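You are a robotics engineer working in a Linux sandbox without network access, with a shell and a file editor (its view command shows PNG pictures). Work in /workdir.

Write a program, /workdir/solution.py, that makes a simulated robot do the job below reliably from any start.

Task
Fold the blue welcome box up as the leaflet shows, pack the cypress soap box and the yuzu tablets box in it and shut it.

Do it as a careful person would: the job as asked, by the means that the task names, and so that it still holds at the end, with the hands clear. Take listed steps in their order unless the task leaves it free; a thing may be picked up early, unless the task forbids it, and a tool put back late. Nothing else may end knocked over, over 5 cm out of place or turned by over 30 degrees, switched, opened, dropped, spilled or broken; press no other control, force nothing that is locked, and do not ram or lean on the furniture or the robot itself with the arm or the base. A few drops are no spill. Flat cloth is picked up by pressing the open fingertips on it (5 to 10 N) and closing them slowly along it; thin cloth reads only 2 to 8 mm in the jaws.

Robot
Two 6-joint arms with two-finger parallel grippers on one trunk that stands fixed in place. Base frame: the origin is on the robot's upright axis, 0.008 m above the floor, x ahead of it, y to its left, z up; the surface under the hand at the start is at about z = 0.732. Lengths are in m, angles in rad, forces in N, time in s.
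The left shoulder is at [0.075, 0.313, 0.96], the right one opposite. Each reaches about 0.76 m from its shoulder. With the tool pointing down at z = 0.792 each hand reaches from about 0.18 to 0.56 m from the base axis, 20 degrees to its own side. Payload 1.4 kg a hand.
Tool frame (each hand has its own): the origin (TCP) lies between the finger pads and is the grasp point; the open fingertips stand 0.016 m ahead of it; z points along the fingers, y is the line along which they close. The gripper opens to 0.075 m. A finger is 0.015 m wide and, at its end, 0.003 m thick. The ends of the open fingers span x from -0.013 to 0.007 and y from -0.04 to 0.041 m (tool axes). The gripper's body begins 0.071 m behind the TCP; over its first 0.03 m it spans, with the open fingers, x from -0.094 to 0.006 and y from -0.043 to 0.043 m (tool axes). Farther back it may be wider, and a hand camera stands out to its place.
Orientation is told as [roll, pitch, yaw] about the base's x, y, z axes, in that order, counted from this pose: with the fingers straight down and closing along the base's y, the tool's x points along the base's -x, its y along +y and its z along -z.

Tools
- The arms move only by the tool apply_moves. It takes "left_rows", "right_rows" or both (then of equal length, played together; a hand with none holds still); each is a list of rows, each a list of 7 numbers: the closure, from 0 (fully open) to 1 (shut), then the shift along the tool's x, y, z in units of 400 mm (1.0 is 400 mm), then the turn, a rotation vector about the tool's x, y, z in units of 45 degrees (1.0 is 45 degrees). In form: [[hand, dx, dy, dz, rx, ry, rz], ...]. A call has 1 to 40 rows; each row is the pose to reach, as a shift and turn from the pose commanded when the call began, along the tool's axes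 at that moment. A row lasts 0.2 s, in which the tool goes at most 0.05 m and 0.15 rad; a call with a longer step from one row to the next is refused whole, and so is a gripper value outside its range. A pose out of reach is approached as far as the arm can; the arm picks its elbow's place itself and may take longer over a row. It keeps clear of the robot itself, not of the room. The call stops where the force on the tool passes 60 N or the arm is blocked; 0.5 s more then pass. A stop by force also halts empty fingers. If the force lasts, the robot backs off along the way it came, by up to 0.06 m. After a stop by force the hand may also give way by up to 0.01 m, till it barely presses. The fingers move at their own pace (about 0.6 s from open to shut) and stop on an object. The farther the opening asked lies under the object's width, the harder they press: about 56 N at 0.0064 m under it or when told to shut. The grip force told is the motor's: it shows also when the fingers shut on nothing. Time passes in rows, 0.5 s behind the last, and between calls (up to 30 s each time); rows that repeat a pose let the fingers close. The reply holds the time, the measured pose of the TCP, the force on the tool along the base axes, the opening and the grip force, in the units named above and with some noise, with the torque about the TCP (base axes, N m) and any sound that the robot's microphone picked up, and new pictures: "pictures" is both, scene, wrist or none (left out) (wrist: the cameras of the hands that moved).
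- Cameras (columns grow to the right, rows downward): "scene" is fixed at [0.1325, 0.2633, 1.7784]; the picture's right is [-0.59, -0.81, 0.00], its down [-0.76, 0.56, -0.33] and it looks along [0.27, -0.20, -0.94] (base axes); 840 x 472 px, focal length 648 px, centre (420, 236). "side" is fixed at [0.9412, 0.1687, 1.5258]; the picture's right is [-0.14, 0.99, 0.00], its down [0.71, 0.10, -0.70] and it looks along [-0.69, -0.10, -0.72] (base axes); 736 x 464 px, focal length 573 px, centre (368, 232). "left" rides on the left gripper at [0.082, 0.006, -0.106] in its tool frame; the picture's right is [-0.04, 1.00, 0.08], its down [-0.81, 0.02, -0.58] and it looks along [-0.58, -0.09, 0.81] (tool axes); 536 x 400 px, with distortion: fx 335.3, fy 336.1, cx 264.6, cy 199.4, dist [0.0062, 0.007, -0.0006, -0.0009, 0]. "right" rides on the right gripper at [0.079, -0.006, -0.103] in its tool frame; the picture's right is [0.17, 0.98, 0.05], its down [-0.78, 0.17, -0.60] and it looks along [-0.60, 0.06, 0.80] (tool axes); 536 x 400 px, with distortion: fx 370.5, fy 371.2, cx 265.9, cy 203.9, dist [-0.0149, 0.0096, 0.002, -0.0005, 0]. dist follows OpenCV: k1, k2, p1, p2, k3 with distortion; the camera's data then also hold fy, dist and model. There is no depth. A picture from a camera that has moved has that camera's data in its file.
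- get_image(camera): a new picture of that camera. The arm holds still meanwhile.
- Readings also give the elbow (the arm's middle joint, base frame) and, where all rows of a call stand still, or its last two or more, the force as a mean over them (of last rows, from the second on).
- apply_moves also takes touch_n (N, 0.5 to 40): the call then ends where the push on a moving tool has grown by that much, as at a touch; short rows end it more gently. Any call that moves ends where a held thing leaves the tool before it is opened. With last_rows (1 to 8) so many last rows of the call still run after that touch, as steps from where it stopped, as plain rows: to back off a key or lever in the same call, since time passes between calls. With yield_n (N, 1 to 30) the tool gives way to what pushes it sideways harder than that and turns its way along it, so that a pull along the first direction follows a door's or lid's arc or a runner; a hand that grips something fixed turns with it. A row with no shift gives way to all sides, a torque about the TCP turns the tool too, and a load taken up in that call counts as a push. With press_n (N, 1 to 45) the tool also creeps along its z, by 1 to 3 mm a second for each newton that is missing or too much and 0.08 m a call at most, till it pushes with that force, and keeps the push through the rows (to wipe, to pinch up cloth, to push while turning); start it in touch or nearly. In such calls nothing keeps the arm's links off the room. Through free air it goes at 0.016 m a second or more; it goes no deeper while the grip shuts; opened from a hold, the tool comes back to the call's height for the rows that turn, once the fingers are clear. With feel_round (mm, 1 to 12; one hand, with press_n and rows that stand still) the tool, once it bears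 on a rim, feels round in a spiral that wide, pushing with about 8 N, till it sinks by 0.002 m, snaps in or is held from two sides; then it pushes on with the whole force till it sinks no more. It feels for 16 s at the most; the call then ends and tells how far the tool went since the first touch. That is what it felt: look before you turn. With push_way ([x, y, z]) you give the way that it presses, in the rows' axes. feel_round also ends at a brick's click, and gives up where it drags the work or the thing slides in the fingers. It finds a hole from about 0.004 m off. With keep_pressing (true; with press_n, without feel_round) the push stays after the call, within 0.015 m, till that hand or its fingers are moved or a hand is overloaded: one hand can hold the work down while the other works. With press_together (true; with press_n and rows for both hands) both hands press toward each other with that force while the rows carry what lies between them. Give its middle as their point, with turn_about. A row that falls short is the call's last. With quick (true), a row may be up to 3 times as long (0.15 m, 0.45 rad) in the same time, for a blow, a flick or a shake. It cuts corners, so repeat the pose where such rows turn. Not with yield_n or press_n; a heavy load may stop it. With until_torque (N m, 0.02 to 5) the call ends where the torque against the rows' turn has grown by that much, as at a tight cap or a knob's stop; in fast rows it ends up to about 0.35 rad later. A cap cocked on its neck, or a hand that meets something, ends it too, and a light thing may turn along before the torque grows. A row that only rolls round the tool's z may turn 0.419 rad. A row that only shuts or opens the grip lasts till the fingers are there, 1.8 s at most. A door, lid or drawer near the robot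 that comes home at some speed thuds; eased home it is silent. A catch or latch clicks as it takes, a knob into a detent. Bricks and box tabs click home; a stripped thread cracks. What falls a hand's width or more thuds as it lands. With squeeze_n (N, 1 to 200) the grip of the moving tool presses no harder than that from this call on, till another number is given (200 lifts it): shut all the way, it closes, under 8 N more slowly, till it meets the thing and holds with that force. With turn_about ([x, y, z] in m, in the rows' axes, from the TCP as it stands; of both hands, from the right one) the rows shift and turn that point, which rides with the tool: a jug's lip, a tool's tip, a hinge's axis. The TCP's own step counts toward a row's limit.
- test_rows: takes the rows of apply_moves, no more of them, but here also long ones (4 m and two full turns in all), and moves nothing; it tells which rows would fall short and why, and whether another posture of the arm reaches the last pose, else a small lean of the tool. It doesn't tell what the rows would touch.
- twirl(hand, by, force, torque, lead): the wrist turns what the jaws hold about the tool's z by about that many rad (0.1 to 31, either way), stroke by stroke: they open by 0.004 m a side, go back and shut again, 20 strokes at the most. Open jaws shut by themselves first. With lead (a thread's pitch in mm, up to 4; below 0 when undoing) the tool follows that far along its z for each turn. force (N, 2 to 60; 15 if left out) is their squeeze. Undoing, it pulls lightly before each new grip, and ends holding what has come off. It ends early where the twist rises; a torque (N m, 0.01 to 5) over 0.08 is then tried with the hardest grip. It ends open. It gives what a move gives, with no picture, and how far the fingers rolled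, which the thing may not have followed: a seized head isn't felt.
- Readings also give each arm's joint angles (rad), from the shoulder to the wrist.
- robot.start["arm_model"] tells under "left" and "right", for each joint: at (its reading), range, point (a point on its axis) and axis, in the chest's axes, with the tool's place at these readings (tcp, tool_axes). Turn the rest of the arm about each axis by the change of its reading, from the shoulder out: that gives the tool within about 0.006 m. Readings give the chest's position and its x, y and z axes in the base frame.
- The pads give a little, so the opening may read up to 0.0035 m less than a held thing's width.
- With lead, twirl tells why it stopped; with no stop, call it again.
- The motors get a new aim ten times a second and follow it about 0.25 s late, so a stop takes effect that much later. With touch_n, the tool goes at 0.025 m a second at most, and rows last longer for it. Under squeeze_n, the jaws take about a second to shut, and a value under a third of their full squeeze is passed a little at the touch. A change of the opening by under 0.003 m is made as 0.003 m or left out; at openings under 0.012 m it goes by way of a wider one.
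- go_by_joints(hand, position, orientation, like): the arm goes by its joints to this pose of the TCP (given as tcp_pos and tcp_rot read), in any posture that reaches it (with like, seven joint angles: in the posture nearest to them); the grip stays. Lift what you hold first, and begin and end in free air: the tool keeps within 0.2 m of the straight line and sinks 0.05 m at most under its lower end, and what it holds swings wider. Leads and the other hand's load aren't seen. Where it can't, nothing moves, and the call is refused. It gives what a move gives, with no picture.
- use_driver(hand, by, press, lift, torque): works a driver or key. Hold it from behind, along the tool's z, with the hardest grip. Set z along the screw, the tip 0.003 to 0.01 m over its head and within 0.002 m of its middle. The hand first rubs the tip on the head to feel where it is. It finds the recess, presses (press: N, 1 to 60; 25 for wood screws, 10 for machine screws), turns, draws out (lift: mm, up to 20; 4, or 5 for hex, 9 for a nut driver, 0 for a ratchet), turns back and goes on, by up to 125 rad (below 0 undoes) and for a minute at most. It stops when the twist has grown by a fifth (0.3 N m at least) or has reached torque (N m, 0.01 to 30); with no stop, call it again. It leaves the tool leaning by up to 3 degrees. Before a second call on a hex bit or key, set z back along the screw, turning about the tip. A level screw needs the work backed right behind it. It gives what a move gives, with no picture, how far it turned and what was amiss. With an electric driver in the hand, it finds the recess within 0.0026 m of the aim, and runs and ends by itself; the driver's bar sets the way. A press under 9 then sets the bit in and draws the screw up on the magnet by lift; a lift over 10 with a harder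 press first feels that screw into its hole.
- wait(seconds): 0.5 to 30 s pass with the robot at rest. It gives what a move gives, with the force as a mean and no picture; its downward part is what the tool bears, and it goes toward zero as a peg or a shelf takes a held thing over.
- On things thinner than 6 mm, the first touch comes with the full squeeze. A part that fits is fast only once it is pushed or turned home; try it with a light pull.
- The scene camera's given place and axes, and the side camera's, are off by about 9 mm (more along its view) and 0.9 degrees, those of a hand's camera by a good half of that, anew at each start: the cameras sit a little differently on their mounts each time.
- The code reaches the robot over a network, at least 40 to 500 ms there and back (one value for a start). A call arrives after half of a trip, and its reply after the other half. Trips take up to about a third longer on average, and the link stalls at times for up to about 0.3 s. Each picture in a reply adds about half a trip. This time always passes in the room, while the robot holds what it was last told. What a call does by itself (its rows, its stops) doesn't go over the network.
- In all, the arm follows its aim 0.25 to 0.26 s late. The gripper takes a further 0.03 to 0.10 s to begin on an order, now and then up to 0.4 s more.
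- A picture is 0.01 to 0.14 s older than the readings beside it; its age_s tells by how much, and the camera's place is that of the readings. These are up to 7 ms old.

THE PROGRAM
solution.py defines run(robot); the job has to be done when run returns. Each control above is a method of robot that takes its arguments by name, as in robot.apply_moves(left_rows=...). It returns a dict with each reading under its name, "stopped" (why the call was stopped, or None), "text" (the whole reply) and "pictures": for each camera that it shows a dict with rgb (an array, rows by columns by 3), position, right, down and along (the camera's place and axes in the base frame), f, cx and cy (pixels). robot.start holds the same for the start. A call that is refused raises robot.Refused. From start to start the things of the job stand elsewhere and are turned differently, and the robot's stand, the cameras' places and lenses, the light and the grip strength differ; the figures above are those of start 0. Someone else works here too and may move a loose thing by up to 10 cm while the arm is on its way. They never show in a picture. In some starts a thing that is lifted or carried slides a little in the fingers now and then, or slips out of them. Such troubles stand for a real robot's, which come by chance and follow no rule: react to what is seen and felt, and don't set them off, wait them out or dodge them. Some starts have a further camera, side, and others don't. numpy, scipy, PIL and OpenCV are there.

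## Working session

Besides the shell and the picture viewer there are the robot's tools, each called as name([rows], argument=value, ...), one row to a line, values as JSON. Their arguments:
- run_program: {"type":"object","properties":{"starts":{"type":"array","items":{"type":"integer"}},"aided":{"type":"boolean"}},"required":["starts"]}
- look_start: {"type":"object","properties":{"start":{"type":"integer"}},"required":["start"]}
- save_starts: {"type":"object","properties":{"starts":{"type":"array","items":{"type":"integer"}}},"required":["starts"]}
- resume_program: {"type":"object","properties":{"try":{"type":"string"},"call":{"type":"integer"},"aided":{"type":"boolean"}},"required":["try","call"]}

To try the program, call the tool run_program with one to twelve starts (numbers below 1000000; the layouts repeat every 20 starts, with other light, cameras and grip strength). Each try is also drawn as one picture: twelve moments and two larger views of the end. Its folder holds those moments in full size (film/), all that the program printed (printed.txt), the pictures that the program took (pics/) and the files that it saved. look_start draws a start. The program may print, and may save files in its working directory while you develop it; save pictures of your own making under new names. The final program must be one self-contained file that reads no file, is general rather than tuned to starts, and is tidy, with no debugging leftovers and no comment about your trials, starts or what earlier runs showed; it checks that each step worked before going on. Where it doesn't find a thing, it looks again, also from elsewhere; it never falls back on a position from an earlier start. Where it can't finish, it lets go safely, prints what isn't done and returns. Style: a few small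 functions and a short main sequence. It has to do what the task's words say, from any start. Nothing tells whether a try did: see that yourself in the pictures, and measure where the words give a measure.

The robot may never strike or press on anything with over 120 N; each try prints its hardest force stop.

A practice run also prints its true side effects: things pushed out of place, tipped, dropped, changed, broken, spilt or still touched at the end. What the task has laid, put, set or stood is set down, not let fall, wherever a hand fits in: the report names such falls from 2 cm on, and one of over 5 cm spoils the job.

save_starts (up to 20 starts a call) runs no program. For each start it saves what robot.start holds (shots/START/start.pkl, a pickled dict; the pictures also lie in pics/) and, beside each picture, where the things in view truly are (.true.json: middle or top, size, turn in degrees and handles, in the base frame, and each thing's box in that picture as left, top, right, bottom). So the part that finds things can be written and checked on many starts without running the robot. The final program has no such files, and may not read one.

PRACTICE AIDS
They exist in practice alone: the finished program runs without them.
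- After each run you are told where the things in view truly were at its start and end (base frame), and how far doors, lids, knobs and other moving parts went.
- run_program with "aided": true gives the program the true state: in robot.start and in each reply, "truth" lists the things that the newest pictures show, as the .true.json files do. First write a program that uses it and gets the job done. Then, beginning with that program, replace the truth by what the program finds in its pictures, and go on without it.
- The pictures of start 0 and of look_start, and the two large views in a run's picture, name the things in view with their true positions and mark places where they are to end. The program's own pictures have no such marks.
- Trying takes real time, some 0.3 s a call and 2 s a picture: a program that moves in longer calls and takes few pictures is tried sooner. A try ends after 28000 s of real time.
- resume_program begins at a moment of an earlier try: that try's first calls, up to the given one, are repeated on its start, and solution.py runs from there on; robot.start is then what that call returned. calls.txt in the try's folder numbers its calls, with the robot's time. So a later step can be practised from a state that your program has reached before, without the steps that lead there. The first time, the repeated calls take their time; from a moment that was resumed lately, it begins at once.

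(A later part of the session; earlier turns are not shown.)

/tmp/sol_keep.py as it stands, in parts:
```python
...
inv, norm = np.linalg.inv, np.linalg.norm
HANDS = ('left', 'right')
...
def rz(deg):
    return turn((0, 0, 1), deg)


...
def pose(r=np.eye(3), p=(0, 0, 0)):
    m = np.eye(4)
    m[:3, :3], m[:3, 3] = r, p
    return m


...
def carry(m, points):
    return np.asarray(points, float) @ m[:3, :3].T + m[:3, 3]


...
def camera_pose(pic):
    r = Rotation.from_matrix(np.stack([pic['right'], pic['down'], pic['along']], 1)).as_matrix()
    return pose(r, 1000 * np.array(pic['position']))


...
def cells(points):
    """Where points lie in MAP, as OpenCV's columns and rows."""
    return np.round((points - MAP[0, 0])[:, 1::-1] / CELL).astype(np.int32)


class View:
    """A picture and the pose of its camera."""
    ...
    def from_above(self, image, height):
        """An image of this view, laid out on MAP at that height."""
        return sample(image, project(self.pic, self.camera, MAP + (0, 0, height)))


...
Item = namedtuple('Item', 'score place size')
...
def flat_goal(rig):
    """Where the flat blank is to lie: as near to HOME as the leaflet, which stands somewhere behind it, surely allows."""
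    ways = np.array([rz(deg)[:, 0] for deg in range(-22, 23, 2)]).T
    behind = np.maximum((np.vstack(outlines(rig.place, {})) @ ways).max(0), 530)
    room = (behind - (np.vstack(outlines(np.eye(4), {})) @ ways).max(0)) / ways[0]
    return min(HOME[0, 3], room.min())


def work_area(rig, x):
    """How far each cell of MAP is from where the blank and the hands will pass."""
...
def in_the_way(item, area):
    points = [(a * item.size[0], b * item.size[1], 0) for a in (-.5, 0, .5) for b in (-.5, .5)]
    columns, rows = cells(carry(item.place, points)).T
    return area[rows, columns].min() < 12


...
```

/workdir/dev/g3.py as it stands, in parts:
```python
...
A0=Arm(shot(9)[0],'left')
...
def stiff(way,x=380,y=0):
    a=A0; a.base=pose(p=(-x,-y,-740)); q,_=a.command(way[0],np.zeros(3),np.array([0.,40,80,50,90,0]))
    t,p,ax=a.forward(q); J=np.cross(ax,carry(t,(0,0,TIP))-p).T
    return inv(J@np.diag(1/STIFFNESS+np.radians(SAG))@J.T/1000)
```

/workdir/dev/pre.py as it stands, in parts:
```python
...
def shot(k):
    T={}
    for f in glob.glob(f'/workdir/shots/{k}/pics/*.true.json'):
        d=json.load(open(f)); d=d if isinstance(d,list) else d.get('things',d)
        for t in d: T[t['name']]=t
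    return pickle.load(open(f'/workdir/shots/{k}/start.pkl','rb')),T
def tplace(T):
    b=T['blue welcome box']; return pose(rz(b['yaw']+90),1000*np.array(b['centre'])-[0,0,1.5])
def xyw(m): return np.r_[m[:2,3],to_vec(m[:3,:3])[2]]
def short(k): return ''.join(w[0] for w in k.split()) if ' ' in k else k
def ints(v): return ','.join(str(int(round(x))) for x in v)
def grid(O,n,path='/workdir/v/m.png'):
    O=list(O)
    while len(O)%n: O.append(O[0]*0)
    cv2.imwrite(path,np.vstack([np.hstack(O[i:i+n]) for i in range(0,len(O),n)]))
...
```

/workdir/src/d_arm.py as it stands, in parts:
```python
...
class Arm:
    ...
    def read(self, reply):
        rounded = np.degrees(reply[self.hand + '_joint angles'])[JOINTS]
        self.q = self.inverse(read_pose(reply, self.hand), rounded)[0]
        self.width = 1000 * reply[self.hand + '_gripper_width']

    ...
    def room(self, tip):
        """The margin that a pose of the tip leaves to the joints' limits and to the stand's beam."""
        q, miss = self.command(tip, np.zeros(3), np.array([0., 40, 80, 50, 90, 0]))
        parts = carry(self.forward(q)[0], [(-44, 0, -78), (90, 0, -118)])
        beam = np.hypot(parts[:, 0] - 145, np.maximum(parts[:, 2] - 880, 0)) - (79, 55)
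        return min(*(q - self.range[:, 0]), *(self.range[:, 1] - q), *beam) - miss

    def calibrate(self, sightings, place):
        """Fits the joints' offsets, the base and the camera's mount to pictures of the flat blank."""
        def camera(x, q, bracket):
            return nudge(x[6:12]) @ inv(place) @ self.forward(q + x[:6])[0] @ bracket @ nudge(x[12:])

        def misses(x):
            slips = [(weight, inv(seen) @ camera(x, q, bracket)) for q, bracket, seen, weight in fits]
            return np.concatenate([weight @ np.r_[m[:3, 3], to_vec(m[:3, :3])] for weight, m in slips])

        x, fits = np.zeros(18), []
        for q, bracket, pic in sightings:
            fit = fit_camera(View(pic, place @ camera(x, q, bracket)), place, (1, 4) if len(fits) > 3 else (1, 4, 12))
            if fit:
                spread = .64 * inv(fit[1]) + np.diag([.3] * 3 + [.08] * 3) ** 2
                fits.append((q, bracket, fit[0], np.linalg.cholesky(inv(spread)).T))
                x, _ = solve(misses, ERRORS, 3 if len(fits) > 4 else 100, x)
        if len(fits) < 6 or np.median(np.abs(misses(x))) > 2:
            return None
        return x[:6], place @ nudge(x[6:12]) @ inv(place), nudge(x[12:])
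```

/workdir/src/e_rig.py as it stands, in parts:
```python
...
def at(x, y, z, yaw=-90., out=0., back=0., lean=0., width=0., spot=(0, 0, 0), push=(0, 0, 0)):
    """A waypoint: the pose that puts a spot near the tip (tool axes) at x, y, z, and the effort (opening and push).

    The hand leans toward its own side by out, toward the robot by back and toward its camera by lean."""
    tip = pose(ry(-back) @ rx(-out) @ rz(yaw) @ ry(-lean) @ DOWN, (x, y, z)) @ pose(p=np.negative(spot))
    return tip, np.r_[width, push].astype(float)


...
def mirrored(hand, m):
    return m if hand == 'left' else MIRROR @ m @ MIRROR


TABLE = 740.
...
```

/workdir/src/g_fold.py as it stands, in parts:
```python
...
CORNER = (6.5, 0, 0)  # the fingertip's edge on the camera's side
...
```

```bash
cd /workdir; cat src/f_items.py; cat dev/fs.py; cat dev/pre.py; cat dev/g3.py
```

```text
# ---------------------------------------------------------------- finding the small boxes

LENGTHS, WIDTHS, HEIGHT = range(68, 101, 4), range(44, 57, 4), 17.
Item = namedtuple('Item', 'score place size')


def surfaces(view):
    """A picture's colours on a log scale, how much each pixel looks like wood, and how much like a pale carton."""
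    rgb = view.pic['rgb'].astype(np.float32)
    light = rgb.sum(2) + 30
    wood = np.clip((-view.tint / light - .06) / .04, 0, 1)
    pale = np.clip(5 * light / np.average(light, weights=wood + 1e-6) - 2, 0, 1) * (view.blue < .6)
    return np.log(rgb + 30), wood, pale.astype(np.float32)


def edge_maps(image):
    """How clearly an edge runs across the rows, and across the columns, at each cell of an image."""
    down, right = (norm(cv2.Sobel(cv2.blur(image, size), cv2.CV_32F, *order), axis=2) / 8
                   for size, order in (((3, 1), (0, 1)), ((1, 3), (1, 0))))
    return [np.maximum(a - 2 * b - .01, 0) / (a + .02) for a, b in ((down, right), (right, down))]


def item_scores(view, maps, frame, grid):
    """For each point of a grid, how well a small box along the frame's x fits there, and its best length and width."""
    (colours, wood, pale), camera = maps, inv(frame) @ view.camera
    high, low = (project(view.pic, camera, grid + (0, 0, z)) for z in (HEIGHT, 0))
    inner, outer = (cv2.boxFilter(sample(wood, low), -1, size, normalize=False) for size in ((39, 59), (53, 73)))
    score, sizes = (outer - inner) / (53 * 73 - 39 * 59) * cv2.blur(sample(pale, high), (19, 31)), []
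    edges, toward = [edge_maps(sample(colours, uv)) for uv in (high, low)], camera[:3, 3] - grid
    for axis, spans, side in ((0, LENGTHS, WIDTHS[0]), (1, WIDTHS, LENGTHS[0])):
        top, foot = (uniform_filter1d(m[axis], int(side / CELL) + 1, 1 - axis) for m in edges)
        ahead, behind = (top + .4 * foot * (s * toward[..., axis] > .15 * toward[..., 2]) for s in (1, -1))
        pairs = np.array([np.roll(ahead, -k, axis) * np.roll(behind, k, axis) for k in np.int32(np.divide(spans, 2 * CELL))])
        score *= np.sqrt(np.abs(pairs.max(0)))
        sizes.append(np.take(spans, pairs.argmax(0)))
    return score, np.stack(sizes, -1)


def apart(items):
    """The items, the clearest first, without those that overlap a clearer one."""
    kept = []
    for item in sorted(items, key=lambda i: -i.score):
        if all(gap(item.place, other.place)[0] > 55 for other in kept):
            kept.append(item)
    return kept


def find_items(view, centre, reach):
    """What looks like a small box on the table within reach of a point."""
    steps, maps, found = np.arange(-reach - 70, reach + 70, CELL), surfaces(view), []
    grid = np.stack(np.meshgrid(steps, steps, 0., indexing='ij'), -1)[:, :, 0]
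    for deg in range(0, 180, 4):
        frame = pose(rz(deg), (*centre[:2], TABLE))
        score, sizes = item_scores(view, maps, frame, grid)
        peaks = (score > .12) & (score == cv2.dilate(score, np.ones((25, 25)))) & (norm(grid, axis=2) < reach)
        found += [Item(s, frame @ pose(p=p), size) for s, p, size in zip(score[peaks], grid[peaks], sizes[peaks])]
    return apart(found)


def spot_items(rig, count):
    """That many small boxes outside of the big one, as the scene camera and the hands' cameras see them together."""
    for way in (AWAY, at(-80, 380, 230, yaw=0, width=OPEN), at(-100, 260, 230, yaw=-30, width=OPEN)):
        rig.park(way)
        scene, seen = rig.view('scene'), []
        for hand in HANDS:
            seen += [item for view in (scene, rig.view(hand)) for item in find_items(view, (450, 280 * SIDE[hand]), 350)
                     if item.place[1, 3] * SIDE[hand] > 0 and gap(item.place, rig.place)[0] > 80]
        items = apart(item._replace(score=sum(i.score for i in seen if gap(i.place, item.place)[0] < 15)) for item in seen)
        if len(items) >= count and items[count - 1].score > .4:
            return items[:count]
    raise Trouble('a small box is not to be seen')
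# free spot test on logged runs: fs.py RUN..
exec(open('/workdir/dev/pre.py').read())
import sys,types
def grab(f,*a):
    got={}
    def tr(fr,ev,arg):
        if fr.f_code is f.__code__:
            def loc(fr,ev,arg): got.update(fr.f_locals); return loc
            return loc
    sys.settrace(tr)
    try: got['out']=f(*a)
    except Trouble as e: got['out']=None
    finally: sys.settrace(None)
    return got
def fs_image(v,rig,item,area,name):
    rig.view=lambda c:v; g=grab(free_spot,rig,item,area)
    im=v.from_above(v.pic['rgb'][...,::-1].copy(),TABLE).astype(np.uint8).copy()
    im[~g['bare']]//=2
    for m,c in ((area<1,(255,0,0)),((g['reach']>250)&(g['reach']<490),(0,255,255)),(g['good'],(0,255,0))):
        cv2.drawContours(im,cv2.findContours(np.uint8(m),cv2.RETR_LIST,cv2.CHAIN_APPROX_NONE)[0],-1,c,1)
    cv2.circle(im,tuple(map(int,cells(item.place[None,:3,3])[0])),4,(0,0,255),-1)
    if g['out'] is not None: cv2.circle(im,tuple(map(int,cells(g['out'][None,:3,3])[0])),4,(0,255,0),-1)
    im=im[100:480,:][::-1,::-1].copy(); cv2.putText(im,name,(5,20),0,.7,(255,255,255),2); return im,g['out']
if __name__=='__main__':
    O=[]
    for r in sys.argv[1:]:
        L=load(r); e=[e for e in L['log'] if e['kind']=='pic' and e['tag'].startswith('free_spot')][0]
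        rig=types.SimpleNamespace(place=e['place']); area=work_area(rig,flat_goal(rig))
        item=[i for i in (Item(1,m,1000*np.array(t['size'][:2])) for m,t in e['items'].values()) if in_the_way(i,area)][0]
        O.append(fs_image(View(e['pic'],e['camera']),rig,item,area,r)[0])
    grid(O,2)
import json,glob,pickle,time,sys,os
os.environ.setdefault('OMP_NUM_THREADS','1'); os.environ.setdefault('OPENBLAS_NUM_THREADS','1')
for _f in sorted(glob.glob('/workdir/src/*.py')): exec(compile(open(_f).read(),_f,'exec'))
np.set_printoptions(precision=1,suppress=True,linewidth=200)
def shot(k):
    T={}
    for f in glob.glob(f'/workdir/shots/{k}/pics/*.true.json'):
        d=json.load(open(f)); d=d if isinstance(d,list) else d.get('things',d)
        for t in d: T[t['name']]=t
    return pickle.load(open(f'/workdir/shots/{k}/start.pkl','rb')),T
def tplace(T):
    b=T['blue welcome box']; return pose(rz(b['yaw']+90),1000*np.array(b['centre'])-[0,0,1.5])
def xyw(m): return np.r_[m[:2,3],to_vec(m[:3,:3])[2]]
def short(k): return ''.join(w[0] for w in k.split()) if ' ' in k else k
def ints(v): return ','.join(str(int(round(x))) for x in v)
def grid(O,n,path='/workdir/v/m.png'):
    O=list(O)
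    while len(O)%n: O.append(O[0]*0)
    cv2.imwrite(path,np.vstack([np.hstack(O[i:i+n]) for i in range(0,len(O),n)]))
def overlay(v,place,folds,size=(480,400),box=None,reach=3,text=''):
    cam=inv(place)@v.camera; which,uv,n=v.borders(cam,folds); w2,uv2,_=v.edges(cam,folds,reach)
    if box is None:
        allp=uv if len(uv)>10 else np.array([(0,0),v.blue.shape[::-1]]); lo,hi=allp.min(0)-12,allp.max(0)+12
    else: lo,hi=np.array(box[:2]),np.array(box[2:])
    s=min(np.array(size)/(hi-lo)); M=np.array([[s,0,-s*lo[0]],[0,s,-s*lo[1]]])
    im=cv2.warpAffine((255*(v.pic['rgb'][...,::-1]/255.)**.65).astype(np.uint8),M,size,flags=cv2.INTER_CUBIC)
    for p in uv: cv2.circle(im,tuple(np.round((p-lo)*s).astype(int).tolist()),1,(0,0,255),-1)
    for p in uv2: cv2.circle(im,tuple(np.round((p-lo)*s).astype(int).tolist()),1,(0,255,0),-1)
    cv2.putText(im,text,(3,14),0,.5,(0,255,255),1)
    return im
def load(run): return pickle.load(open((glob.glob(f'/workdir/runs/{run}') or sorted(glob.glob(f'/workdir/runs/{run}*')))[0]+'/log.pkl','rb'))
def looks(run):
    L=load(run)['log']
    for i,e in enumerate(L):
        if e['kind']=='look': yield e,[View(p['pic'],p['camera']) for p in L[i-1-len(e['hands']):i]]
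exec(open('/workdir/dev/pre.py').read())
from scipy.spatial import ConvexHull
def boxp(x,y,z): return np.array([(a,b,c) for a in x for b in y for c in z],float)
def cyl(a,b,r):
    a,b=np.array(a,float),np.array(b,float); d=(b-a)/norm(b-a); u=np.cross(d,[.3,.5,.81]); u/=norm(u); v=np.cross(d,u)
    return np.array([e+r*(u*np.cos(t)+v*np.sin(t)) for e in(a,b) for t in np.arange(10)*np.pi/5])
def hand_parts(w):
    P=[]
    for s in(1,-1):
        sec=[(0,-5,1.7),(26,-31,6),(45,-50,14.5),(54,-62,18.5),(66,-90,23.7),(82,-90,23.7)]
        for a,b in zip(sec,sec[1:]): P.append(np.vstack([boxp((x,6.5),(s*w/2,s*(w/2+t)),(-h,)) for h,x,t in(a,b)]))
    return P+[boxp((-94,6),(-41,41),(-84,-104)),cyl((-44,0,-104),(-44,0,-215),29),boxp((-20,90),(-4,4),(-131,-139)),boxp((75,105),(-18,18),(-118,-150))]
def arm_parts(arm,q,w):
    arm.q=q; tip=arm.tip(); _,p,ax=arm.forward(q+arm.offsets+arm.bend(q)); p=carry(arm.base,p); a=arm.base[:3,:3]@ax[4]; c=carry(tip,(-44,0,-186)); a=a*np.sign(a@(p[4]-c))
    return [carry(tip,x) for x in hand_parts(w)]+[cyl(c+30*a,c+92*a,31),cyl(c,p[3],28),cyl(p[3],p[2],28)]
def box_parts(B,folds):
    M=panel_poses(folds)
    return {k:carry(B@M[k],np.vstack([v[3]+[0,0,1.5],v[3]-[0,0,1.5]])) for k,v in PANELS.items()}
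def draw(parts,az,el,size=(400,330),sc=.95,ctr=(10,0,85),text=''):
    R=(rz(az)@ry(el)); d,r,u=R[:,0],-R[:,1],R[:,2]; W,H=size
    im=np.full((H,W,3),235,np.uint8); zb=np.full((H,W),1e9)
    for pts,col in parts:
        q=np.stack([(pts-ctr)@r*sc+W/2,H/2-(pts-ctr)@u*sc,(pts-ctr)@d],1); h=ConvexHull(q)
        for tri,eq in zip(h.simplices,h.equations):
            if eq[2]>-1e-3: continue
            t=q[tri,:2]; x0,y0=np.maximum(t.min(0).astype(int),0); x1,y1=np.minimum(t.max(0).astype(int)+2,(W,H))
            if x1<=x0 or y1<=y0: continue
            m=np.zeros((y1-y0,x1-x0),np.uint8); cv2.fillConvexPoly(m,np.round((t-(x0,y0))*16).astype(np.int32),1,shift=4)
            X,Y=np.meshgrid(np.arange(x0,x1),np.arange(y0,y1)); z=np.clip(-(eq[0]*X+eq[1]*Y+eq[3])/eq[2],q[tri,2].min(),q[tri,2].max()); m=(m>0)&(z<zb[y0:y1,x0:x1])
            zb[y0:y1,x0:x1][m]=z[m]; im[y0:y1,x0:x1][m]=np.array(col)*(.62+.38*(eq[:3]@[-.4,-.6,-.69]))
    e=np.abs(cv2.Laplacian(np.minimum(zb,2000),cv2.CV_64F))>8; im[e]=im[e]*.55
    cv2.putText(im,text,(3,14),0,.45,(0,0,200),1); return im
def scene(arms,qs,ws,B,folds,F=np.eye(4)):
    P=[(carry(inv(F),x),(120,230,150) if h=='left' else (140,170,255)) for h in HANDS for x in arm_parts(arms[h],qs[h],ws[h])]
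    for k,x in box_parts(B,folds).items(): P.append((carry(inv(F),x),(255,210,120) if 'ear' in k or 'wing' in k or k=='tuck' else (255,150,90)))
    return P
VIEWS={'o':(35,30),'p':(-35,30),'f':(0,1),'s':(90,1),'t':(0,89),'l':(-90,1),'b':(150,30)}
A0=Arm(shot(9)[0],'left')
def cloud(x):
    h=ConvexHull(x); E={tuple(sorted((t[i],t[(i+1)%3]))) for t in h.simplices for i in range(3)}
    return np.vstack([np.linspace(x[a],x[b],int(norm(x[a]-x[b])/2)+2) for a,b in E]),h.equations
def dist(a,b):
    return min((p[0]@q[1][:,:3].T+q[1][:,3]).max(1).min() for p,q in((a,b),(b,a)))
PN=['tip']+['fing']*4+['tip']+['fing']*4+['plate','neck','brk','cam','j5','l4','fore']
def check(way,folds,x=380,y=0,lim=5,name='',pic=None):
    a=A0; a.base=pose(p=(-x,-y,-740)); m,e=way
    q,miss=a.command(m,np.zeros(3),np.array([0.,40,80,50,90,0])); H=arm_parts(a,q,e[0]); B=box_parts(np.eye(4),folds); C=[cloud(h) for h in H]; o=[]
    for k,b in B.items():
        cb=cloud(b); d=[dist(c,cb) if norm(h.mean(0)-b.mean(0))<230 else 99 for h,c in zip(H,C)]
        if min(d)<lim: o.append(f'{short(k)}/{PN[np.argmin(d)]} {min(d):.0f}')
    z=[h[:,2].min() for h in H[10:]]; c=carry(m,(-44,0,-94))+(x,0,740); bd=np.hypot(c[0]-145,max(0,c[2]-880))
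    print(name,' '.join(o),f'| low {PN[10+np.argmin(z)]} {min(z):.0f}' if min(z)<25 else '',f'| beam {bd:.0f}' if bd<90 else '',f'| MISS {miss:.0f} q {ints(q)}' if miss>.5 else f'| q {ints(q)}' if np.minimum(q-a.range[:,0],a.range[:,1]-q).min()<6 else '')
    if pic is not None: pic.append([(h,(120,230,150)) for h in H]+[(b,(255,210,120) if 'ear' in k or 'wing' in k or k=='tuck' else (255,150,90)) for k,b in B.items()])
def sheet(P,vs='os',**k):
    cv2.imwrite('/workdir/v/m.png',np.vstack([np.hstack([draw(p,*VIEWS[v],**k) for p in P]) for v in vs]))

def show(run,ns,vs='os',sc=.95,ctr=(10,0,85),cols=4):
    L=load(run); arms={}; O=[]
    for h,v in L['arms'].items(): arms[h]=Arm.__new__(Arm); vars(arms[h]).update(v)
    for e in L['log']:
        if e['kind']=='move' and e['n'] in ns:
            P=scene(arms,e['qs'],e['ws'],e['tbox'],e['tfolds'],e['tbox'])
            for m,t in e['items'].values():
                s=500*np.array(t['size']); P.append((carry(inv(e['tbox'])@m,boxp((-s[0],s[0]),(-s[1],s[1]),(0,17))),(80,230,230)))
            O+=[draw(P,*VIEWS[v],sc=sc,ctr=ctr,text=f"{e['n']} {e['tag']}") for v in vs]
    grid(O,min(cols,len(O)))
def stiff(way,x=380,y=0):
    a=A0; a.base=pose(p=(-x,-y,-740)); q,_=a.command(way[0],np.zeros(3),np.array([0.,40,80,50,90,0]))
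    t,p,ax=a.forward(q); J=np.cross(ax,carry(t,(0,0,TIP))-p).T
    return inv(J@np.diag(1/STIFFNESS+np.radians(SAG))@J.T/1000)
```

```bash
cd /workdir; cat src/c_see.py; ls shots | tr '\n' ' '; ls runs | tail -30 | tr '\n' ' '; python3 - <<'E'
exec(open('dev/pre.py').read())
s,T=shot(6)
for k,v in T.items(): print(k,v)
E
```

```text
# ---------------------------------------------------------------- seeing

CELL = 2.
MAP = np.stack(np.meshgrid(np.arange(-100, 900, CELL), np.arange(-700, 700, CELL), 0., indexing='ij'), -1)[:, :, 0]


def cells(points):
    """Where points lie in MAP, as OpenCV's columns and rows."""
    return np.round((points - MAP[0, 0])[:, 1::-1] / CELL).astype(np.int32)


class View:
    """A picture and the pose of its camera."""

    def __init__(self, pic, camera):
        self.pic, self.camera = pic, camera
        rgb = pic['rgb'].astype(np.float32)
        soft = cv2.GaussianBlur(rgb, (0, 0), .7)
        self.tint = rgb[..., 2] - rgb[..., 0]
        cold = (soft[..., 2] - soft[..., 0]) / (soft.sum(2) + 30)
        self.blue = np.clip(cold / np.clip(.7 * np.median(np.r_[cold[cold > .04], .17]), .06, .12), -1, 1)

    def borders(self, camera, folds):
        """The rim points at which blue should end, their pixels and the outward normals there."""
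        which = np.arange(len(RIM))
        points, ahead = rim_points(folds, which), rim_points(folds, which, 1.)
        rays = points - camera[:3, 3]
        aside = np.cross(rays, ahead - points)
        aside *= (.5 / self.pic['f'] * norm(rays, axis=1) / (norm(aside, axis=1) + 1e-9))[:, None]
        inner, outer = meets_blue(folds, camera[:3, 3], np.r_[rays - aside, rays + aside]).reshape(2, -1)
        uv, on, off = project(self.pic, camera, [points, ahead, points + aside * (1. * inner - outer)[:, None]])
        normals = (on - uv)[:, ::-1] * (1, -1)
        normals *= (np.sign(((off - uv) * normals).sum(1)) / (norm(normals, axis=1) + 1e-9))[:, None]
        keep = (inner != outer) & (uv > 6).all(1) & (uv < np.subtract(self.blue.shape[::-1], 7)).all(1)
        return which[keep], uv[keep], normals[keep]

    def edges(self, camera, folds, reach):
        """Like borders, but with the pixels at which blue does end, looked for within reach."""
        which, uv, normals = self.borders(camera, folds)
        if not len(which):
            return which, uv, normals
        steps = np.arange(-reach - 2.5, reach + 2.6, .5)
        lines, along = uv[:, None] + steps[:, None] * normals[:, None], normals[:, None, ::-1] * (1, -1)
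        tint, blue = (sum(sample(m, lines + k * along) for k in (-1, 0, 1)) / 3 for m in (self.tint, self.blue))
        drop = tint[:, 2:-6] - tint[:, 6:-2]
        ends = (blue[:, :-8] > .6) & (np.minimum(blue[:, 6:-2], blue[:, 8:]) < .2)
        i, k = np.arange(len(uv)), np.argmax((drop * ends)[:, 1:-1], 1) + 1
        a, b, c = drop[i, k - 1], drop[i, k], drop[i, k + 1]
        offset = steps[k + 4] + .25 * (a - c) / np.minimum(a - 2 * b + c, -1e-3)
        seen = uv + offset[:, None] * normals
        across, aside = (np.abs(seen @ d.T - (uv * d).sum(1)) for d in (normals, along[:, 0]))
        rivals = (normals @ normals.T > .8) & (aside < 5) & (across < np.abs(offset)[:, None] - 1)
        found = ends[i, k] & (b >= np.maximum(a, c)) & (b > 8) & ~rivals.any(1)
        return which[found], seen[found], normals[found]

    def support(self, place, folds):
        """How well the picture bears out the box's borders."""
        _, uv, normals = self.borders(inv(place) @ self.camera, folds)
        if not len(uv):
            return 0.
        inner, *outer = np.maximum(sample(self.blue, np.array([uv + k * normals for k in (-1.8, .8, 1.6)])), 0)
        return np.sum(inner * (1 - 1.7 * np.minimum(*outer)) - .3)

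    def from_above(self, image, height):
        """An image of this view, laid out on MAP at that height."""
        return sample(image, project(self.pic, self.camera, MAP + (0, 0, height)))


def fit_edges(views, model, sigma, reaches):
    """Fits x so that model(x), each view's camera in the box frame and the folds, explains the edges seen.

    Gives x, its information matrix and the number of rim points that agree."""
    x = np.zeros(len(sigma))
    for reach in reaches:
        cameras, folds = model(x)
        found = [view.edges(camera, folds, reach) for view, camera in zip(views, cameras)]

        def misses(y):
            cameras, folds = model(y)
            return np.concatenate([((project(view.pic, camera, rim_points(folds, which)) - uv) * normals).sum(1)
                                   for view, camera, (which, uv, normals) in zip(views, cameras, found)])

        x, information = solve(misses, sigma, reach / 4, x)
    return x, information, np.sum(np.abs(misses(x)) < .8)


def search_box(view, place, folds, reach, turns):
    """The place near this one at which the box's silhouette covers the blue in the picture best, and how well."""
    half = int(300 / CELL)
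    (column, row), = cells(place[None, :3, 3])
    size = 2 * (half + int(reach / CELL)) + 1
    blue = cv2.getRectSubPix(view.from_above(view.blue, place[2, 3]), (size, size), (float(column), float(row)))
    eye, found = view.camera[:3, 3] - place[:3, 3], []
    for deg in turns:
        turned, shape = pose(rz(deg) @ place[:3, :3]), np.zeros((2 * half + 1,) * 2, np.float32)
        for p in outlines(turned, folds):
            shadow = eye + (p - eye) * eye[2] / (eye[2] - p[:, 2:])
            cv2.fillConvexPoly(shape, np.round(shadow[:, 1::-1] / CELL + half).astype(np.int32), 1)
        pattern = 2 * shape - cv2.dilate(shape, np.ones((17, 17)))
        _, score, _, at_cell = cv2.minMaxLoc(cv2.matchTemplate(blue, pattern, cv2.TM_CCORR))
        shift = CELL * (np.array(at_cell[::-1]) - int(reach / CELL))
        found.append((pose(p=place[:3, 3] + (*shift, 0)) @ turned, score / np.abs(pattern).sum()))
    return max(found, key=lambda f: f[1])


def aim_camera(view, place, spread):
    """The camera's pose, within spread of the given one, at which the flat blank covers the blue in the picture best."""
    inside = np.zeros(MAP.shape[:2], np.uint8)
    for p in outlines(place, {}):
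        cv2.fillConvexPoly(inside, cells(p), 1)
    signs = (2. * inside - cv2.dilate(inside, np.ones((21, 21))))[::4, ::4]
    points, signs = MAP[::4, ::4][signs != 0] + (0, 0, place[2, 3] + CARD), signs[signs != 0]
    camera = view.camera
    for limit in (spread, spread / 2.5, spread / 6):
        tilts = np.linspace(-limit, limit, 9)
        camera = max((camera @ nudge((0, 0, 3 * z, a, b, c)) for a, b, c, z in product(tilts, tilts, *[tilts[1::3]] * 2)),
                     key=lambda m: sample(view.blue, project(view.pic, m, points[None]))[0] @ signs)
    return camera


def fit_camera(view, place, spreads):
    """The camera's pose over the flat blank and its information matrix, or None; its aim may be off by these spreads."""
    def fit(camera):
        x, information, count = fit_edges([view], lambda y: ([camera @ nudge(y)], {}), [15] * 3 + [3] * 3, (14, 9, 5, 3, 2))
        return count, camera @ nudge(x), information

    count, camera, information = max((fit(inv(place) @ aim_camera(view, place, s)) for s in spreads), key=lambda f: f[0])
    return (camera, information) if count > max(60, .25 * len(view.borders(camera, {})[0])) else None


def fit_box(views, place, folds):
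    """The box's place and folds from a close guess at them, and the number of rim points that agree."""
    def state(y):
        return place @ pose(rz(y[2]), (*y[:2], 0)), {name: deg + d for (name, deg), d in zip(folds.items(), y[3:])}

    def model(y):
        moved, bent = state(y)
        return [inv(moved) @ view.camera for view in views], bent

    x, _, count = fit_edges(views, model, [10, 10, 5] + [2] * len(folds), (8, 4, 2, 2))
    return *state(x), count


def track_box(views, place, folds, choices):
    """The box's place and folds now, from what they were; each of the choices lists what some folds may have become."""
    def refine(place, folds):
        for _ in range(2):
            for choice in choices:
                folds = max(({**folds, **change} for change in choice),
                            key=lambda f: sum(view.support(place, f) for view in views))
            place, folds, count = fit_box(views, place, folds)
        return place, folds, count

    guesses = [place, search_box(views[0], place, folds, 130, range(-40, 41, 2))[0]]
    if np.less(gap(*guesses), (5, 2.5)).all():
        guesses.pop()
    return max((refine(guess, folds) for guess in guesses), key=lambda fit: fit[2])
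0 1 10 11 12 13 14 15 16 17 18 19 2 20 21 22 23 24 25 26 27 28 29 3 30 31 32 33 34 35 36 37 38 39 4 5 6 7 8 9 048_start9 049_start9 050_start9 051_start9 052_start9 053_start0 053_start1 053_start2 053_start3 054_start0 054_start1 054_start2 054_start3 055_start0 055_start1 055_start2 055_start3 056_start1 057_start1 058_start0 059_start1 060_start1 061_start10 061_start13 061_start14 061_start4 061_start5 061_start6 061_start7 061_start8 blue welcome box {'name': 'blue welcome box', 'centre': [0.29, 0.174, 0.74], 'size': [0.186, 0.103, 0.003], 'yaw': -82.0, 'tilt': 0, 'foot_top_z': [0.739, 0.742], 'box': [-21, -27, 204, 122]}
cypress soap box {'name': 'cypress soap box', 'centre': [0.439, -0.124, 0.747], 'size': [0.077, 0.051, 0.018], 'yaw': -144.0, 'tilt': 0, 'foot_top_z': [0.739, 0.756]}
blue welcome box inside {'name': 'blue welcome box inside', 'top': [0.294, 0.175, 0.742], 'size': [0.142, 0.076], 'yaw': -82.0}
yuzu tablets box {'name': 'yuzu tablets box', 'centre': [0.399, 0.504, 0.747], 'size': [0.086, 0.043, 0.017], 'yaw': 149.0, 'tilt': 0, 'foot_top_z': [0.739, 0.755], 'box': [405, 34, 503, 131]}
blue welcome box left inner wall {'name': 'blue welcome box left inner wall', 'centre': [0.265, 0.359, 0.74], 'handles': [[0.262, 0.38, 0.74]], 'moves': 'turns', 'axis': [0.99, 0.14, 0.0], 'pivot': [0.269, 0.331, 0.74], 'now': -0.0, 'shut_open': [90.0, 0.0], 'box': [246, -25, 327, 37]}
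blue welcome box left wall top {'name': 'blue welcome box left wall top', 'centre': [0.269, 0.328, 0.74], 'moves': 'turns', 'axis': [0.99, 0.14, 0.0], 'pivot': [0.269, 0.324, 0.74], 'now': -0.0, 'shut_open': [90.0, 0.0], 'box': [236, -25, 267, 40]}
blue welcome box left outer wall {'name': 'blue welcome box left outer wall', 'centre': [0.273, 0.296, 0.74], 'moves': 'turns', 'axis': [0.99, 0.14, 0.0], 'pivot': [0.277, 0.267, 0.74], 'now': -0.0, 'shut_open': [90.0, 0.0], 'box': [161, -25, 263, 63]}
blue welcome box left back ear {'name': 'blue welcome box left back ear', 'centre': [0.353, 0.297, 0.74], 'handles': [[0.347, 0.313, 0.74]], 'moves': 'turns', 'axis': [0.99, 0.14, 0.0], 'pivot': [0.358, 0.275, 0.74], 'now': 0.0, 'shut_open': [90.0, 0.0], 'box': [201, 51, 262, 113]}
blue welcome box left front ear {'name': 'blue welcome box left front ear', 'centre': [0.196, 0.275, 0.74], 'handles': [[0.198, 0.292, 0.74]], 'moves': 'turns', 'axis': [0.99, 0.14, 0.0], 'pivot': [0.197, 0.252, 0.74], 'now': -0.0, 'shut_open': [90.0, 0.0]}
blue welcome box left lid wing {'name': 'blue welcome box left lid wing', 'centre': [0.434, 0.298, 0.74], 'handles': [[0.442, 0.319, 0.74]], 'moves': 'turns', 'axis': [0.99, 0.14, 0.0], 'pivot': [0.435, 0.277, 0.74], 'now': 0.0, 'shut_open': [90.0, 0.0], 'box': [219, 117, 284, 180]}
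blue welcome box back wall {'name': 'blue welcome box back wall', 'centre': [0.37, 0.185, 0.74], 'moves': 'turns', 'axis': [0.14, -0.99, 0.0], 'pivot': [0.341, 0.181, 0.74], 'now': -0.0, 'shut_open': [90.0, 0.0], 'box': [41, 64, 225, 162]}
blue welcome box front wall {'name': 'blue welcome box front wall', 'centre': [0.211, 0.163, 0.74], 'moves': 'turns', 'axis': [-0.14, 0.99, 0.0], 'pivot': [0.239, 0.167, 0.74], 'now': 0.0, 'shut_open': [90.0, 0.0], 'box': [-21, -27, 69, 13]}
blue welcome box lid {'name': 'blue welcome box lid', 'centre': [0.448, 0.196, 0.74], 'moves': 'turns', 'axis': [0.14, -0.99, 0.0], 'pivot': [0.399, 0.189, 0.74], 'now': -0.0, 'shut_open': [90.0, 0.0], 'box': [84, 117, 253, 218]}
blue welcome box tuck flap {'name': 'blue welcome box tuck flap', 'centre': [0.523, 0.206, 0.74], 'handles': [[0.54, 0.209, 0.74]], 'moves': 'turns', 'axis': [0.14, -0.99, 0.0], 'pivot': [0.497, 0.203, 0.74], 'now': -0.0, 'shut_open': [90.0, 0.0], 'box': [136, 185, 258, 228]}
blue welcome box right back ear {'name': 'blue welcome box right back ear', 'centre': [0.384, 0.074, 0.74], 'handles': [[0.382, 0.056, 0.74]], 'moves': 'turns', 'axis': [-0.99, -0.14, 0.0], 'pivot': [0.383, 0.096, 0.74], 'now': 0.0, 'shut_open': [90.0, 0.0], 'box': [8, 123, 76, 166]}
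blue welcome box right outer wall {'name': 'blue welcome box right outer wall', 'centre': [0.307, 0.053, 0.74], 'moves': 'turns', 'axis': [-0.99, -0.14, 0.0], 'pivot': [0.303, 0.082, 0.74], 'now': -0.0, 'shut_open': [90.0, 0.0], 'box': [-19, 57, 38, 139]}
```

View /workdir/start0/pics/000_scene.png

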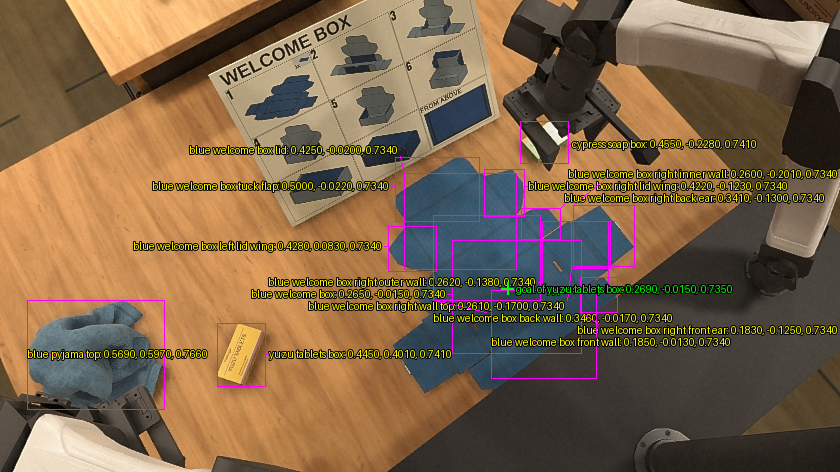

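```bash
cd /workdir; cat > dev/lay.py <<'E'
exec(open('/workdir/dev/pre.py').read())
import types
O=[]
for k in map(int,sys.argv[1:]):
    s,T=shot(k); p=tplace(T); dz=TABLE-p[2,3]; p[2,3]=TABLE
    v=View(s['pictures']['scene'],pose(p=(0,0,dz))@camera_pose(s['pictures']['scene']))
    im=v.from_above(v.pic['rgb'][...,::-1].copy(),TABLE).astype(np.uint8).copy()
    rig=types.SimpleNamespace(place=p); g=flat_goal(rig); area=work_area(rig,g)
    cv2.drawContours(im,cv2.findContours(np.uint8(area<1),cv2.RETR_LIST,cv2.CHAIN_APPROX_NONE)[0],-1,(255,0,0),1)
    for h in (1,-1): cv2.circle(im,tuple(map(int,cells(np.array([[75.,313*h,0]]))[0])),245,(0,255,255),1)
    txt=f'{k} g{g:.0f}'
    for n in ('cypress soap box','yuzu tablets box'):
        if n in T:
            t=T[n]; it=Item(1,pose(rz(t['yaw']),1000*np.array(t['centre'])),1000*np.array(t['size'][:2])); w=in_the_way(it,area)
            cv2.circle(im,tuple(map(int,cells(it.place[None,:3,3])[0])),5,(0,0,255) if w else (0,255,0),-1)
            print(k,short(n),ints(xyw(it.place)),'WAY' if w else '',end=' | ')
    print('box',ints(xyw(p)),round(g))
    im=im[90:450,70:680][::-1,::-1].copy(); im=cv2.resize(im,None,fx=.62,fy=.62,interpolation=cv2.INTER_AREA); cv2.putText(im,txt,(5,16),0,.55,(255,255,255),2); O.append(im)
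grid(O,4)
E
python3 dev/lay.py $(seq 0 19)
```

```text
0 csb 455,-228,-89 WAY | 0 ytb 445,401,-53  | box 265,-15,-2 266
1 csb 518,-433,79  | 1 ytb 606,207,-7  | box 379,-88,-15 324
2 csb 575,-233,-16 WAY | 2 ytb 501,308,144  | box 424,-14,35 373
3 csb 396,-213,151 WAY | 3 ytb 488,367,-16  | box 312,87,4 282
4 csb 447,-425,-121  | 4 ytb 563,277,-95  | box 308,-63,-21 274
5 csb 454,-253,-10 WAY | 5 ytb 531,332,-165  | box 271,55,-17 267
6 csb 439,-124,-144 WAY | 6 ytb 399,504,149  | box 290,174,8 267
7 csb 482,-322,-16  | 7 ytb 414,289,-123 WAY | box 351,-49,-35 282
8 csb 466,-296,-92  | 8 ytb 549,358,-83  | box 337,84,-32 306
9 csb 515,-247,140  | 9 ytb 573,340,129  | box 345,54,-3 325
10 csb 581,-92,88 WAY | 10 ytb 560,368,99  | box 394,130,-5 344
11 csb 473,-88,67 WAY | 11 ytb 372,489,26  | box 294,115,5 269
12 csb 454,-223,-158 WAY | 12 ytb 462,354,130  | box 267,41,-28 266
13 csb 363,-357,154  | 13 ytb 539,209,-139  | box 252,-98,-14 266
14 csb 505,-312,-115 WAY | 14 ytb 601,391,-64  | box 429,-57,-44 352
15 csb 565,-192,124 WAY | 15 ytb 494,434,10  | box 337,101,24 277
16 csb 551,-262,-16  | 16 ytb 511,309,84  | box 377,-97,8 341
17 csb 576,-334,0  | 17 ytb 492,277,167  | box 319,-67,-11 283
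18 csb 588,-226,120  | 18 ytb 354,377,50  | box 359,-20,-15 331
19 csb 512,-379,177  | 19 ytb 454,212,118 WAY | box 393,-129,1 342
```

View /workdir/v/m.png

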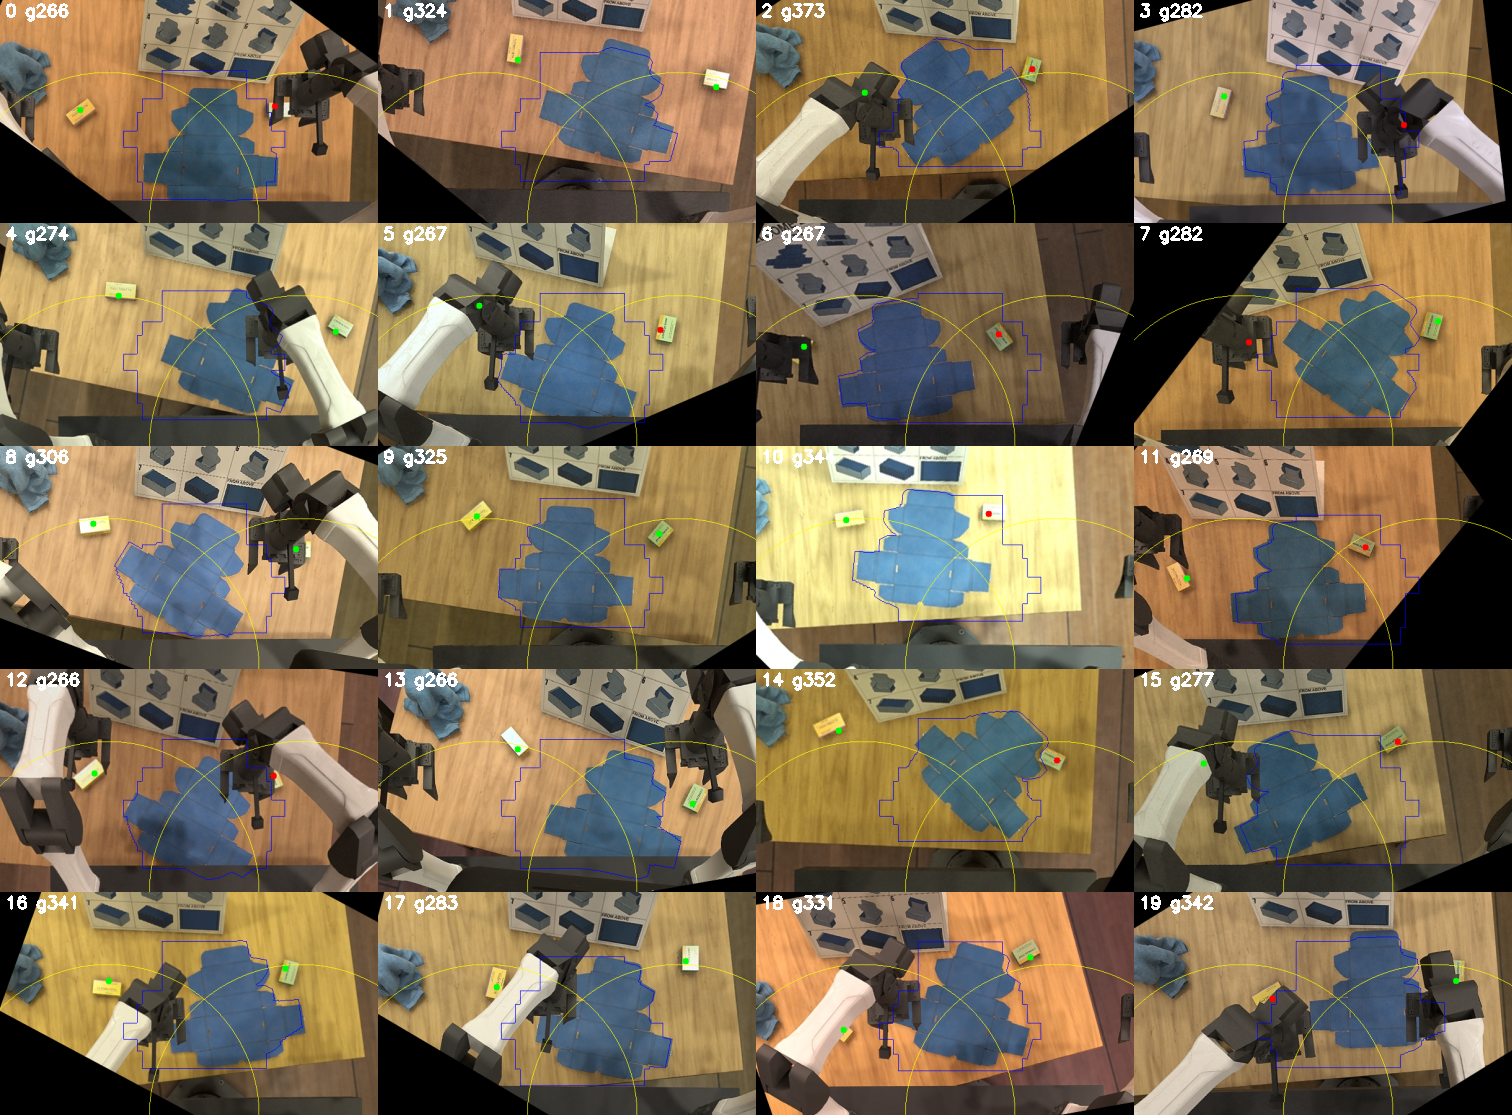

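```bash
cd /workdir; cat > /tmp/k.py <<'E'
exec(open('/workdir/dev/g3.py').read())
np.set_printoptions(precision=2,suppress=True)
for name,x,p in (('notch',270,(111,99)),('notch',380,(111,99)),('front',270,(-51,185)),('front',380,(-51,185)),('backedge',380,(51,185))):
  for out,back in ((22,-15),(22,0),(22,20),(22,40)):
    K=stiff(at(*p,0,out=out,back=back,spot=CORNER),x); C=inv(K)
    print(name,x,out,back,'Kx',K[0],'Ky',K[1,1:],'Kz',K[2,2:],'Cz',C[2], 'room %.0f'%(setattr(A0,'base',np.eye(4)) or A0.room(pose(p=(x,0,740))@at(*p,0,out=out,back=back,spot=CORNER)[0])))
for k in (2,14,7,8,10,6,19,1):
    s,T=shot(k); P=tplace(T); P[2,3]=TABLE; A0.base=np.eye(4)
    for h in HANDS:
        q=carry(mirrored(h,P),(118,126,0)); print(k,h,ints(q[:2]),[round(A0.room(at(*q,out=22,back=b,spot=CORNER)[0])) for b in range(-20,61,10)],end=' ')
    print()
E
python3 /tmp/k.py
```

```text
notch 270 22 -15 Kx [ 0.21 -0.02 -0.12] Ky [0.29 0.16] Kz [0.56] Cz [ 1.2  -1.24  2.37] room 44
notch 270 22 0 Kx [ 0.27 -0.06 -0.27] Ky [0.3  0.24] Kz [0.78] Cz [ 2.12 -1.53  2.49] room 59
notch 270 22 20 Kx [ 0.57 -0.19 -0.68] Ky [0.34 0.39] Kz [1.23] Cz [ 3.01 -1.9   3.07] room 42
notch 270 22 40 Kx [ 1.   -0.26 -0.96] Ky [0.31 0.38] Kz [1.27] Cz [ 2.95 -1.91  3.59] room 27
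notch 380 22 -15 Kx [ 0.25 -0.05 -0.11] Ky [0.23 0.09] Kz [0.35] Cz [ 1.41 -1.11  3.61] room 16
notch 380 22 0 Kx [ 0.29 -0.07 -0.21] Ky [0.24 0.13] Kz [0.45] Cz [ 2.49 -1.39  3.78] room 48
notch 380 22 20 Kx [ 0.52 -0.16 -0.48] Ky [0.26 0.23] Kz [0.69] Cz [ 3.58 -1.7   4.47] room 53
notch 380 22 40 Kx [ 1.01 -0.29 -0.84] Ky [0.29 0.32] Kz [0.92] Cz [ 3.84 -1.82  5.24] room 49
front 270 22 -15 Kx [ 0.19  0.06 -0.04] Ky [0.45 0.46] Kz [1.88] Cz [ 0.43 -0.82  0.74] room 23
front 270 22 0 Kx [ 0.32 -0.09 -0.68] Ky [0.54 0.91] Kz [3.65] Cz [ 1.41 -1.18  0.83] room -3
front 270 22 20 Kx [ 1.57 -0.64 -3.1 ] Ky [0.65 1.73] Kz [7.36] Cz [ 2.15 -1.71  1.44] room -45
front 270 22 40 Kx [ 1.08 -0.25 -0.85] Ky [0.3  0.35] Kz [1.24] Cz [ 1.33 -1.31  2.08] room -134
front 380 22 -15 Kx [ 0.19  0.01 -0.11] Ky [0.32 0.18] Kz [0.86] Cz [ 0.87 -0.79  1.44] room 46
front 380 22 0 Kx [ 0.28 -0.05 -0.38] Ky [0.34 0.29] Kz [1.32] Cz [ 1.87 -1.    1.51] room 41
front 380 22 20 Kx [ 0.77 -0.22 -1.21] Ky [0.38 0.55] Kz [2.5] Cz [ 2.87 -1.28  2.07] room 20
front 380 22 40 Kx [ 0.89 -0.11 -1.  ] Ky [0.29 0.25] Kz [1.58] Cz [ 2.67 -1.23  2.52] room 5
backedge 380 22 -15 Kx [ 0.22 -0.02 -0.12] Ky [0.25 0.09] Kz [0.5] Cz [ 1.25 -0.77  2.43] room 33
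backedge 380 22 0 Kx [ 0.28 -0.05 -0.27] Ky [0.26 0.14] Kz [0.69] Cz [ 2.28 -0.93  2.52] room 43
backedge 380 22 20 Kx [ 0.59 -0.14 -0.68] Ky [0.28 0.25] Kz [1.15] Cz [ 3.4  -1.12  3.15] room 44
backedge 380 22 40 Kx [ 1.05 -0.21 -1.05] Ky [0.28 0.29] Kz [1.33] Cz [ 3.64 -1.19  3.87] room 26
2 left 448,157 [20, 39, 47, 48, 48, 41, 33, 24, 2] 2 right 593,50 [-95, -79, -37, 32, 53, 52, 50, 47, 40] 
14 left 601,-48 [-144, -89, -86, -46, -67, 47, 52, 52, 48] 14 right 426,230 [24, 35, 36, 37, 37, 31, 22, 15, -61] 
7 left 520,-13 [-65, -35, 28, 53, 62, 61, 58, 54, 38] 7 right 375,220 [34, 38, 39, 40, 29, 19, 11, 0, -199] 
8 left 504,128 [-9, 25, 46, 49, 49, 48, 47, 36, 16] 8 right 370,85 [38, 54, 62, 51, 41, 33, 27, 23, 2] 
10 left 523,245 [-66, 18, 32, 33, 33, 33, 33, 32, 14] 10 right 501,6 [-40, -2, 40, 59, 62, 60, 58, 50, 32] 
6 left 389,315 [23, 22, 21, 20, 20, 19, 15, 9, -103] 6 right 424,-66 [-4, 31, 50, 65, 70, 71, 68, 55, 39] 
19 left 509,-1 [-49, -19, 36, 57, 62, 60, 58, 52, 35] 19 right 513,253 [-69, 20, 31, 32, 32, 32, 32, 31, 12] 
1 left 526,3 [-61, -33, 30, 53, 60, 59, 57, 53, 36] 1 right 460,240 [15, 33, 34, 34, 35, 34, 30, 24, -4] 
```

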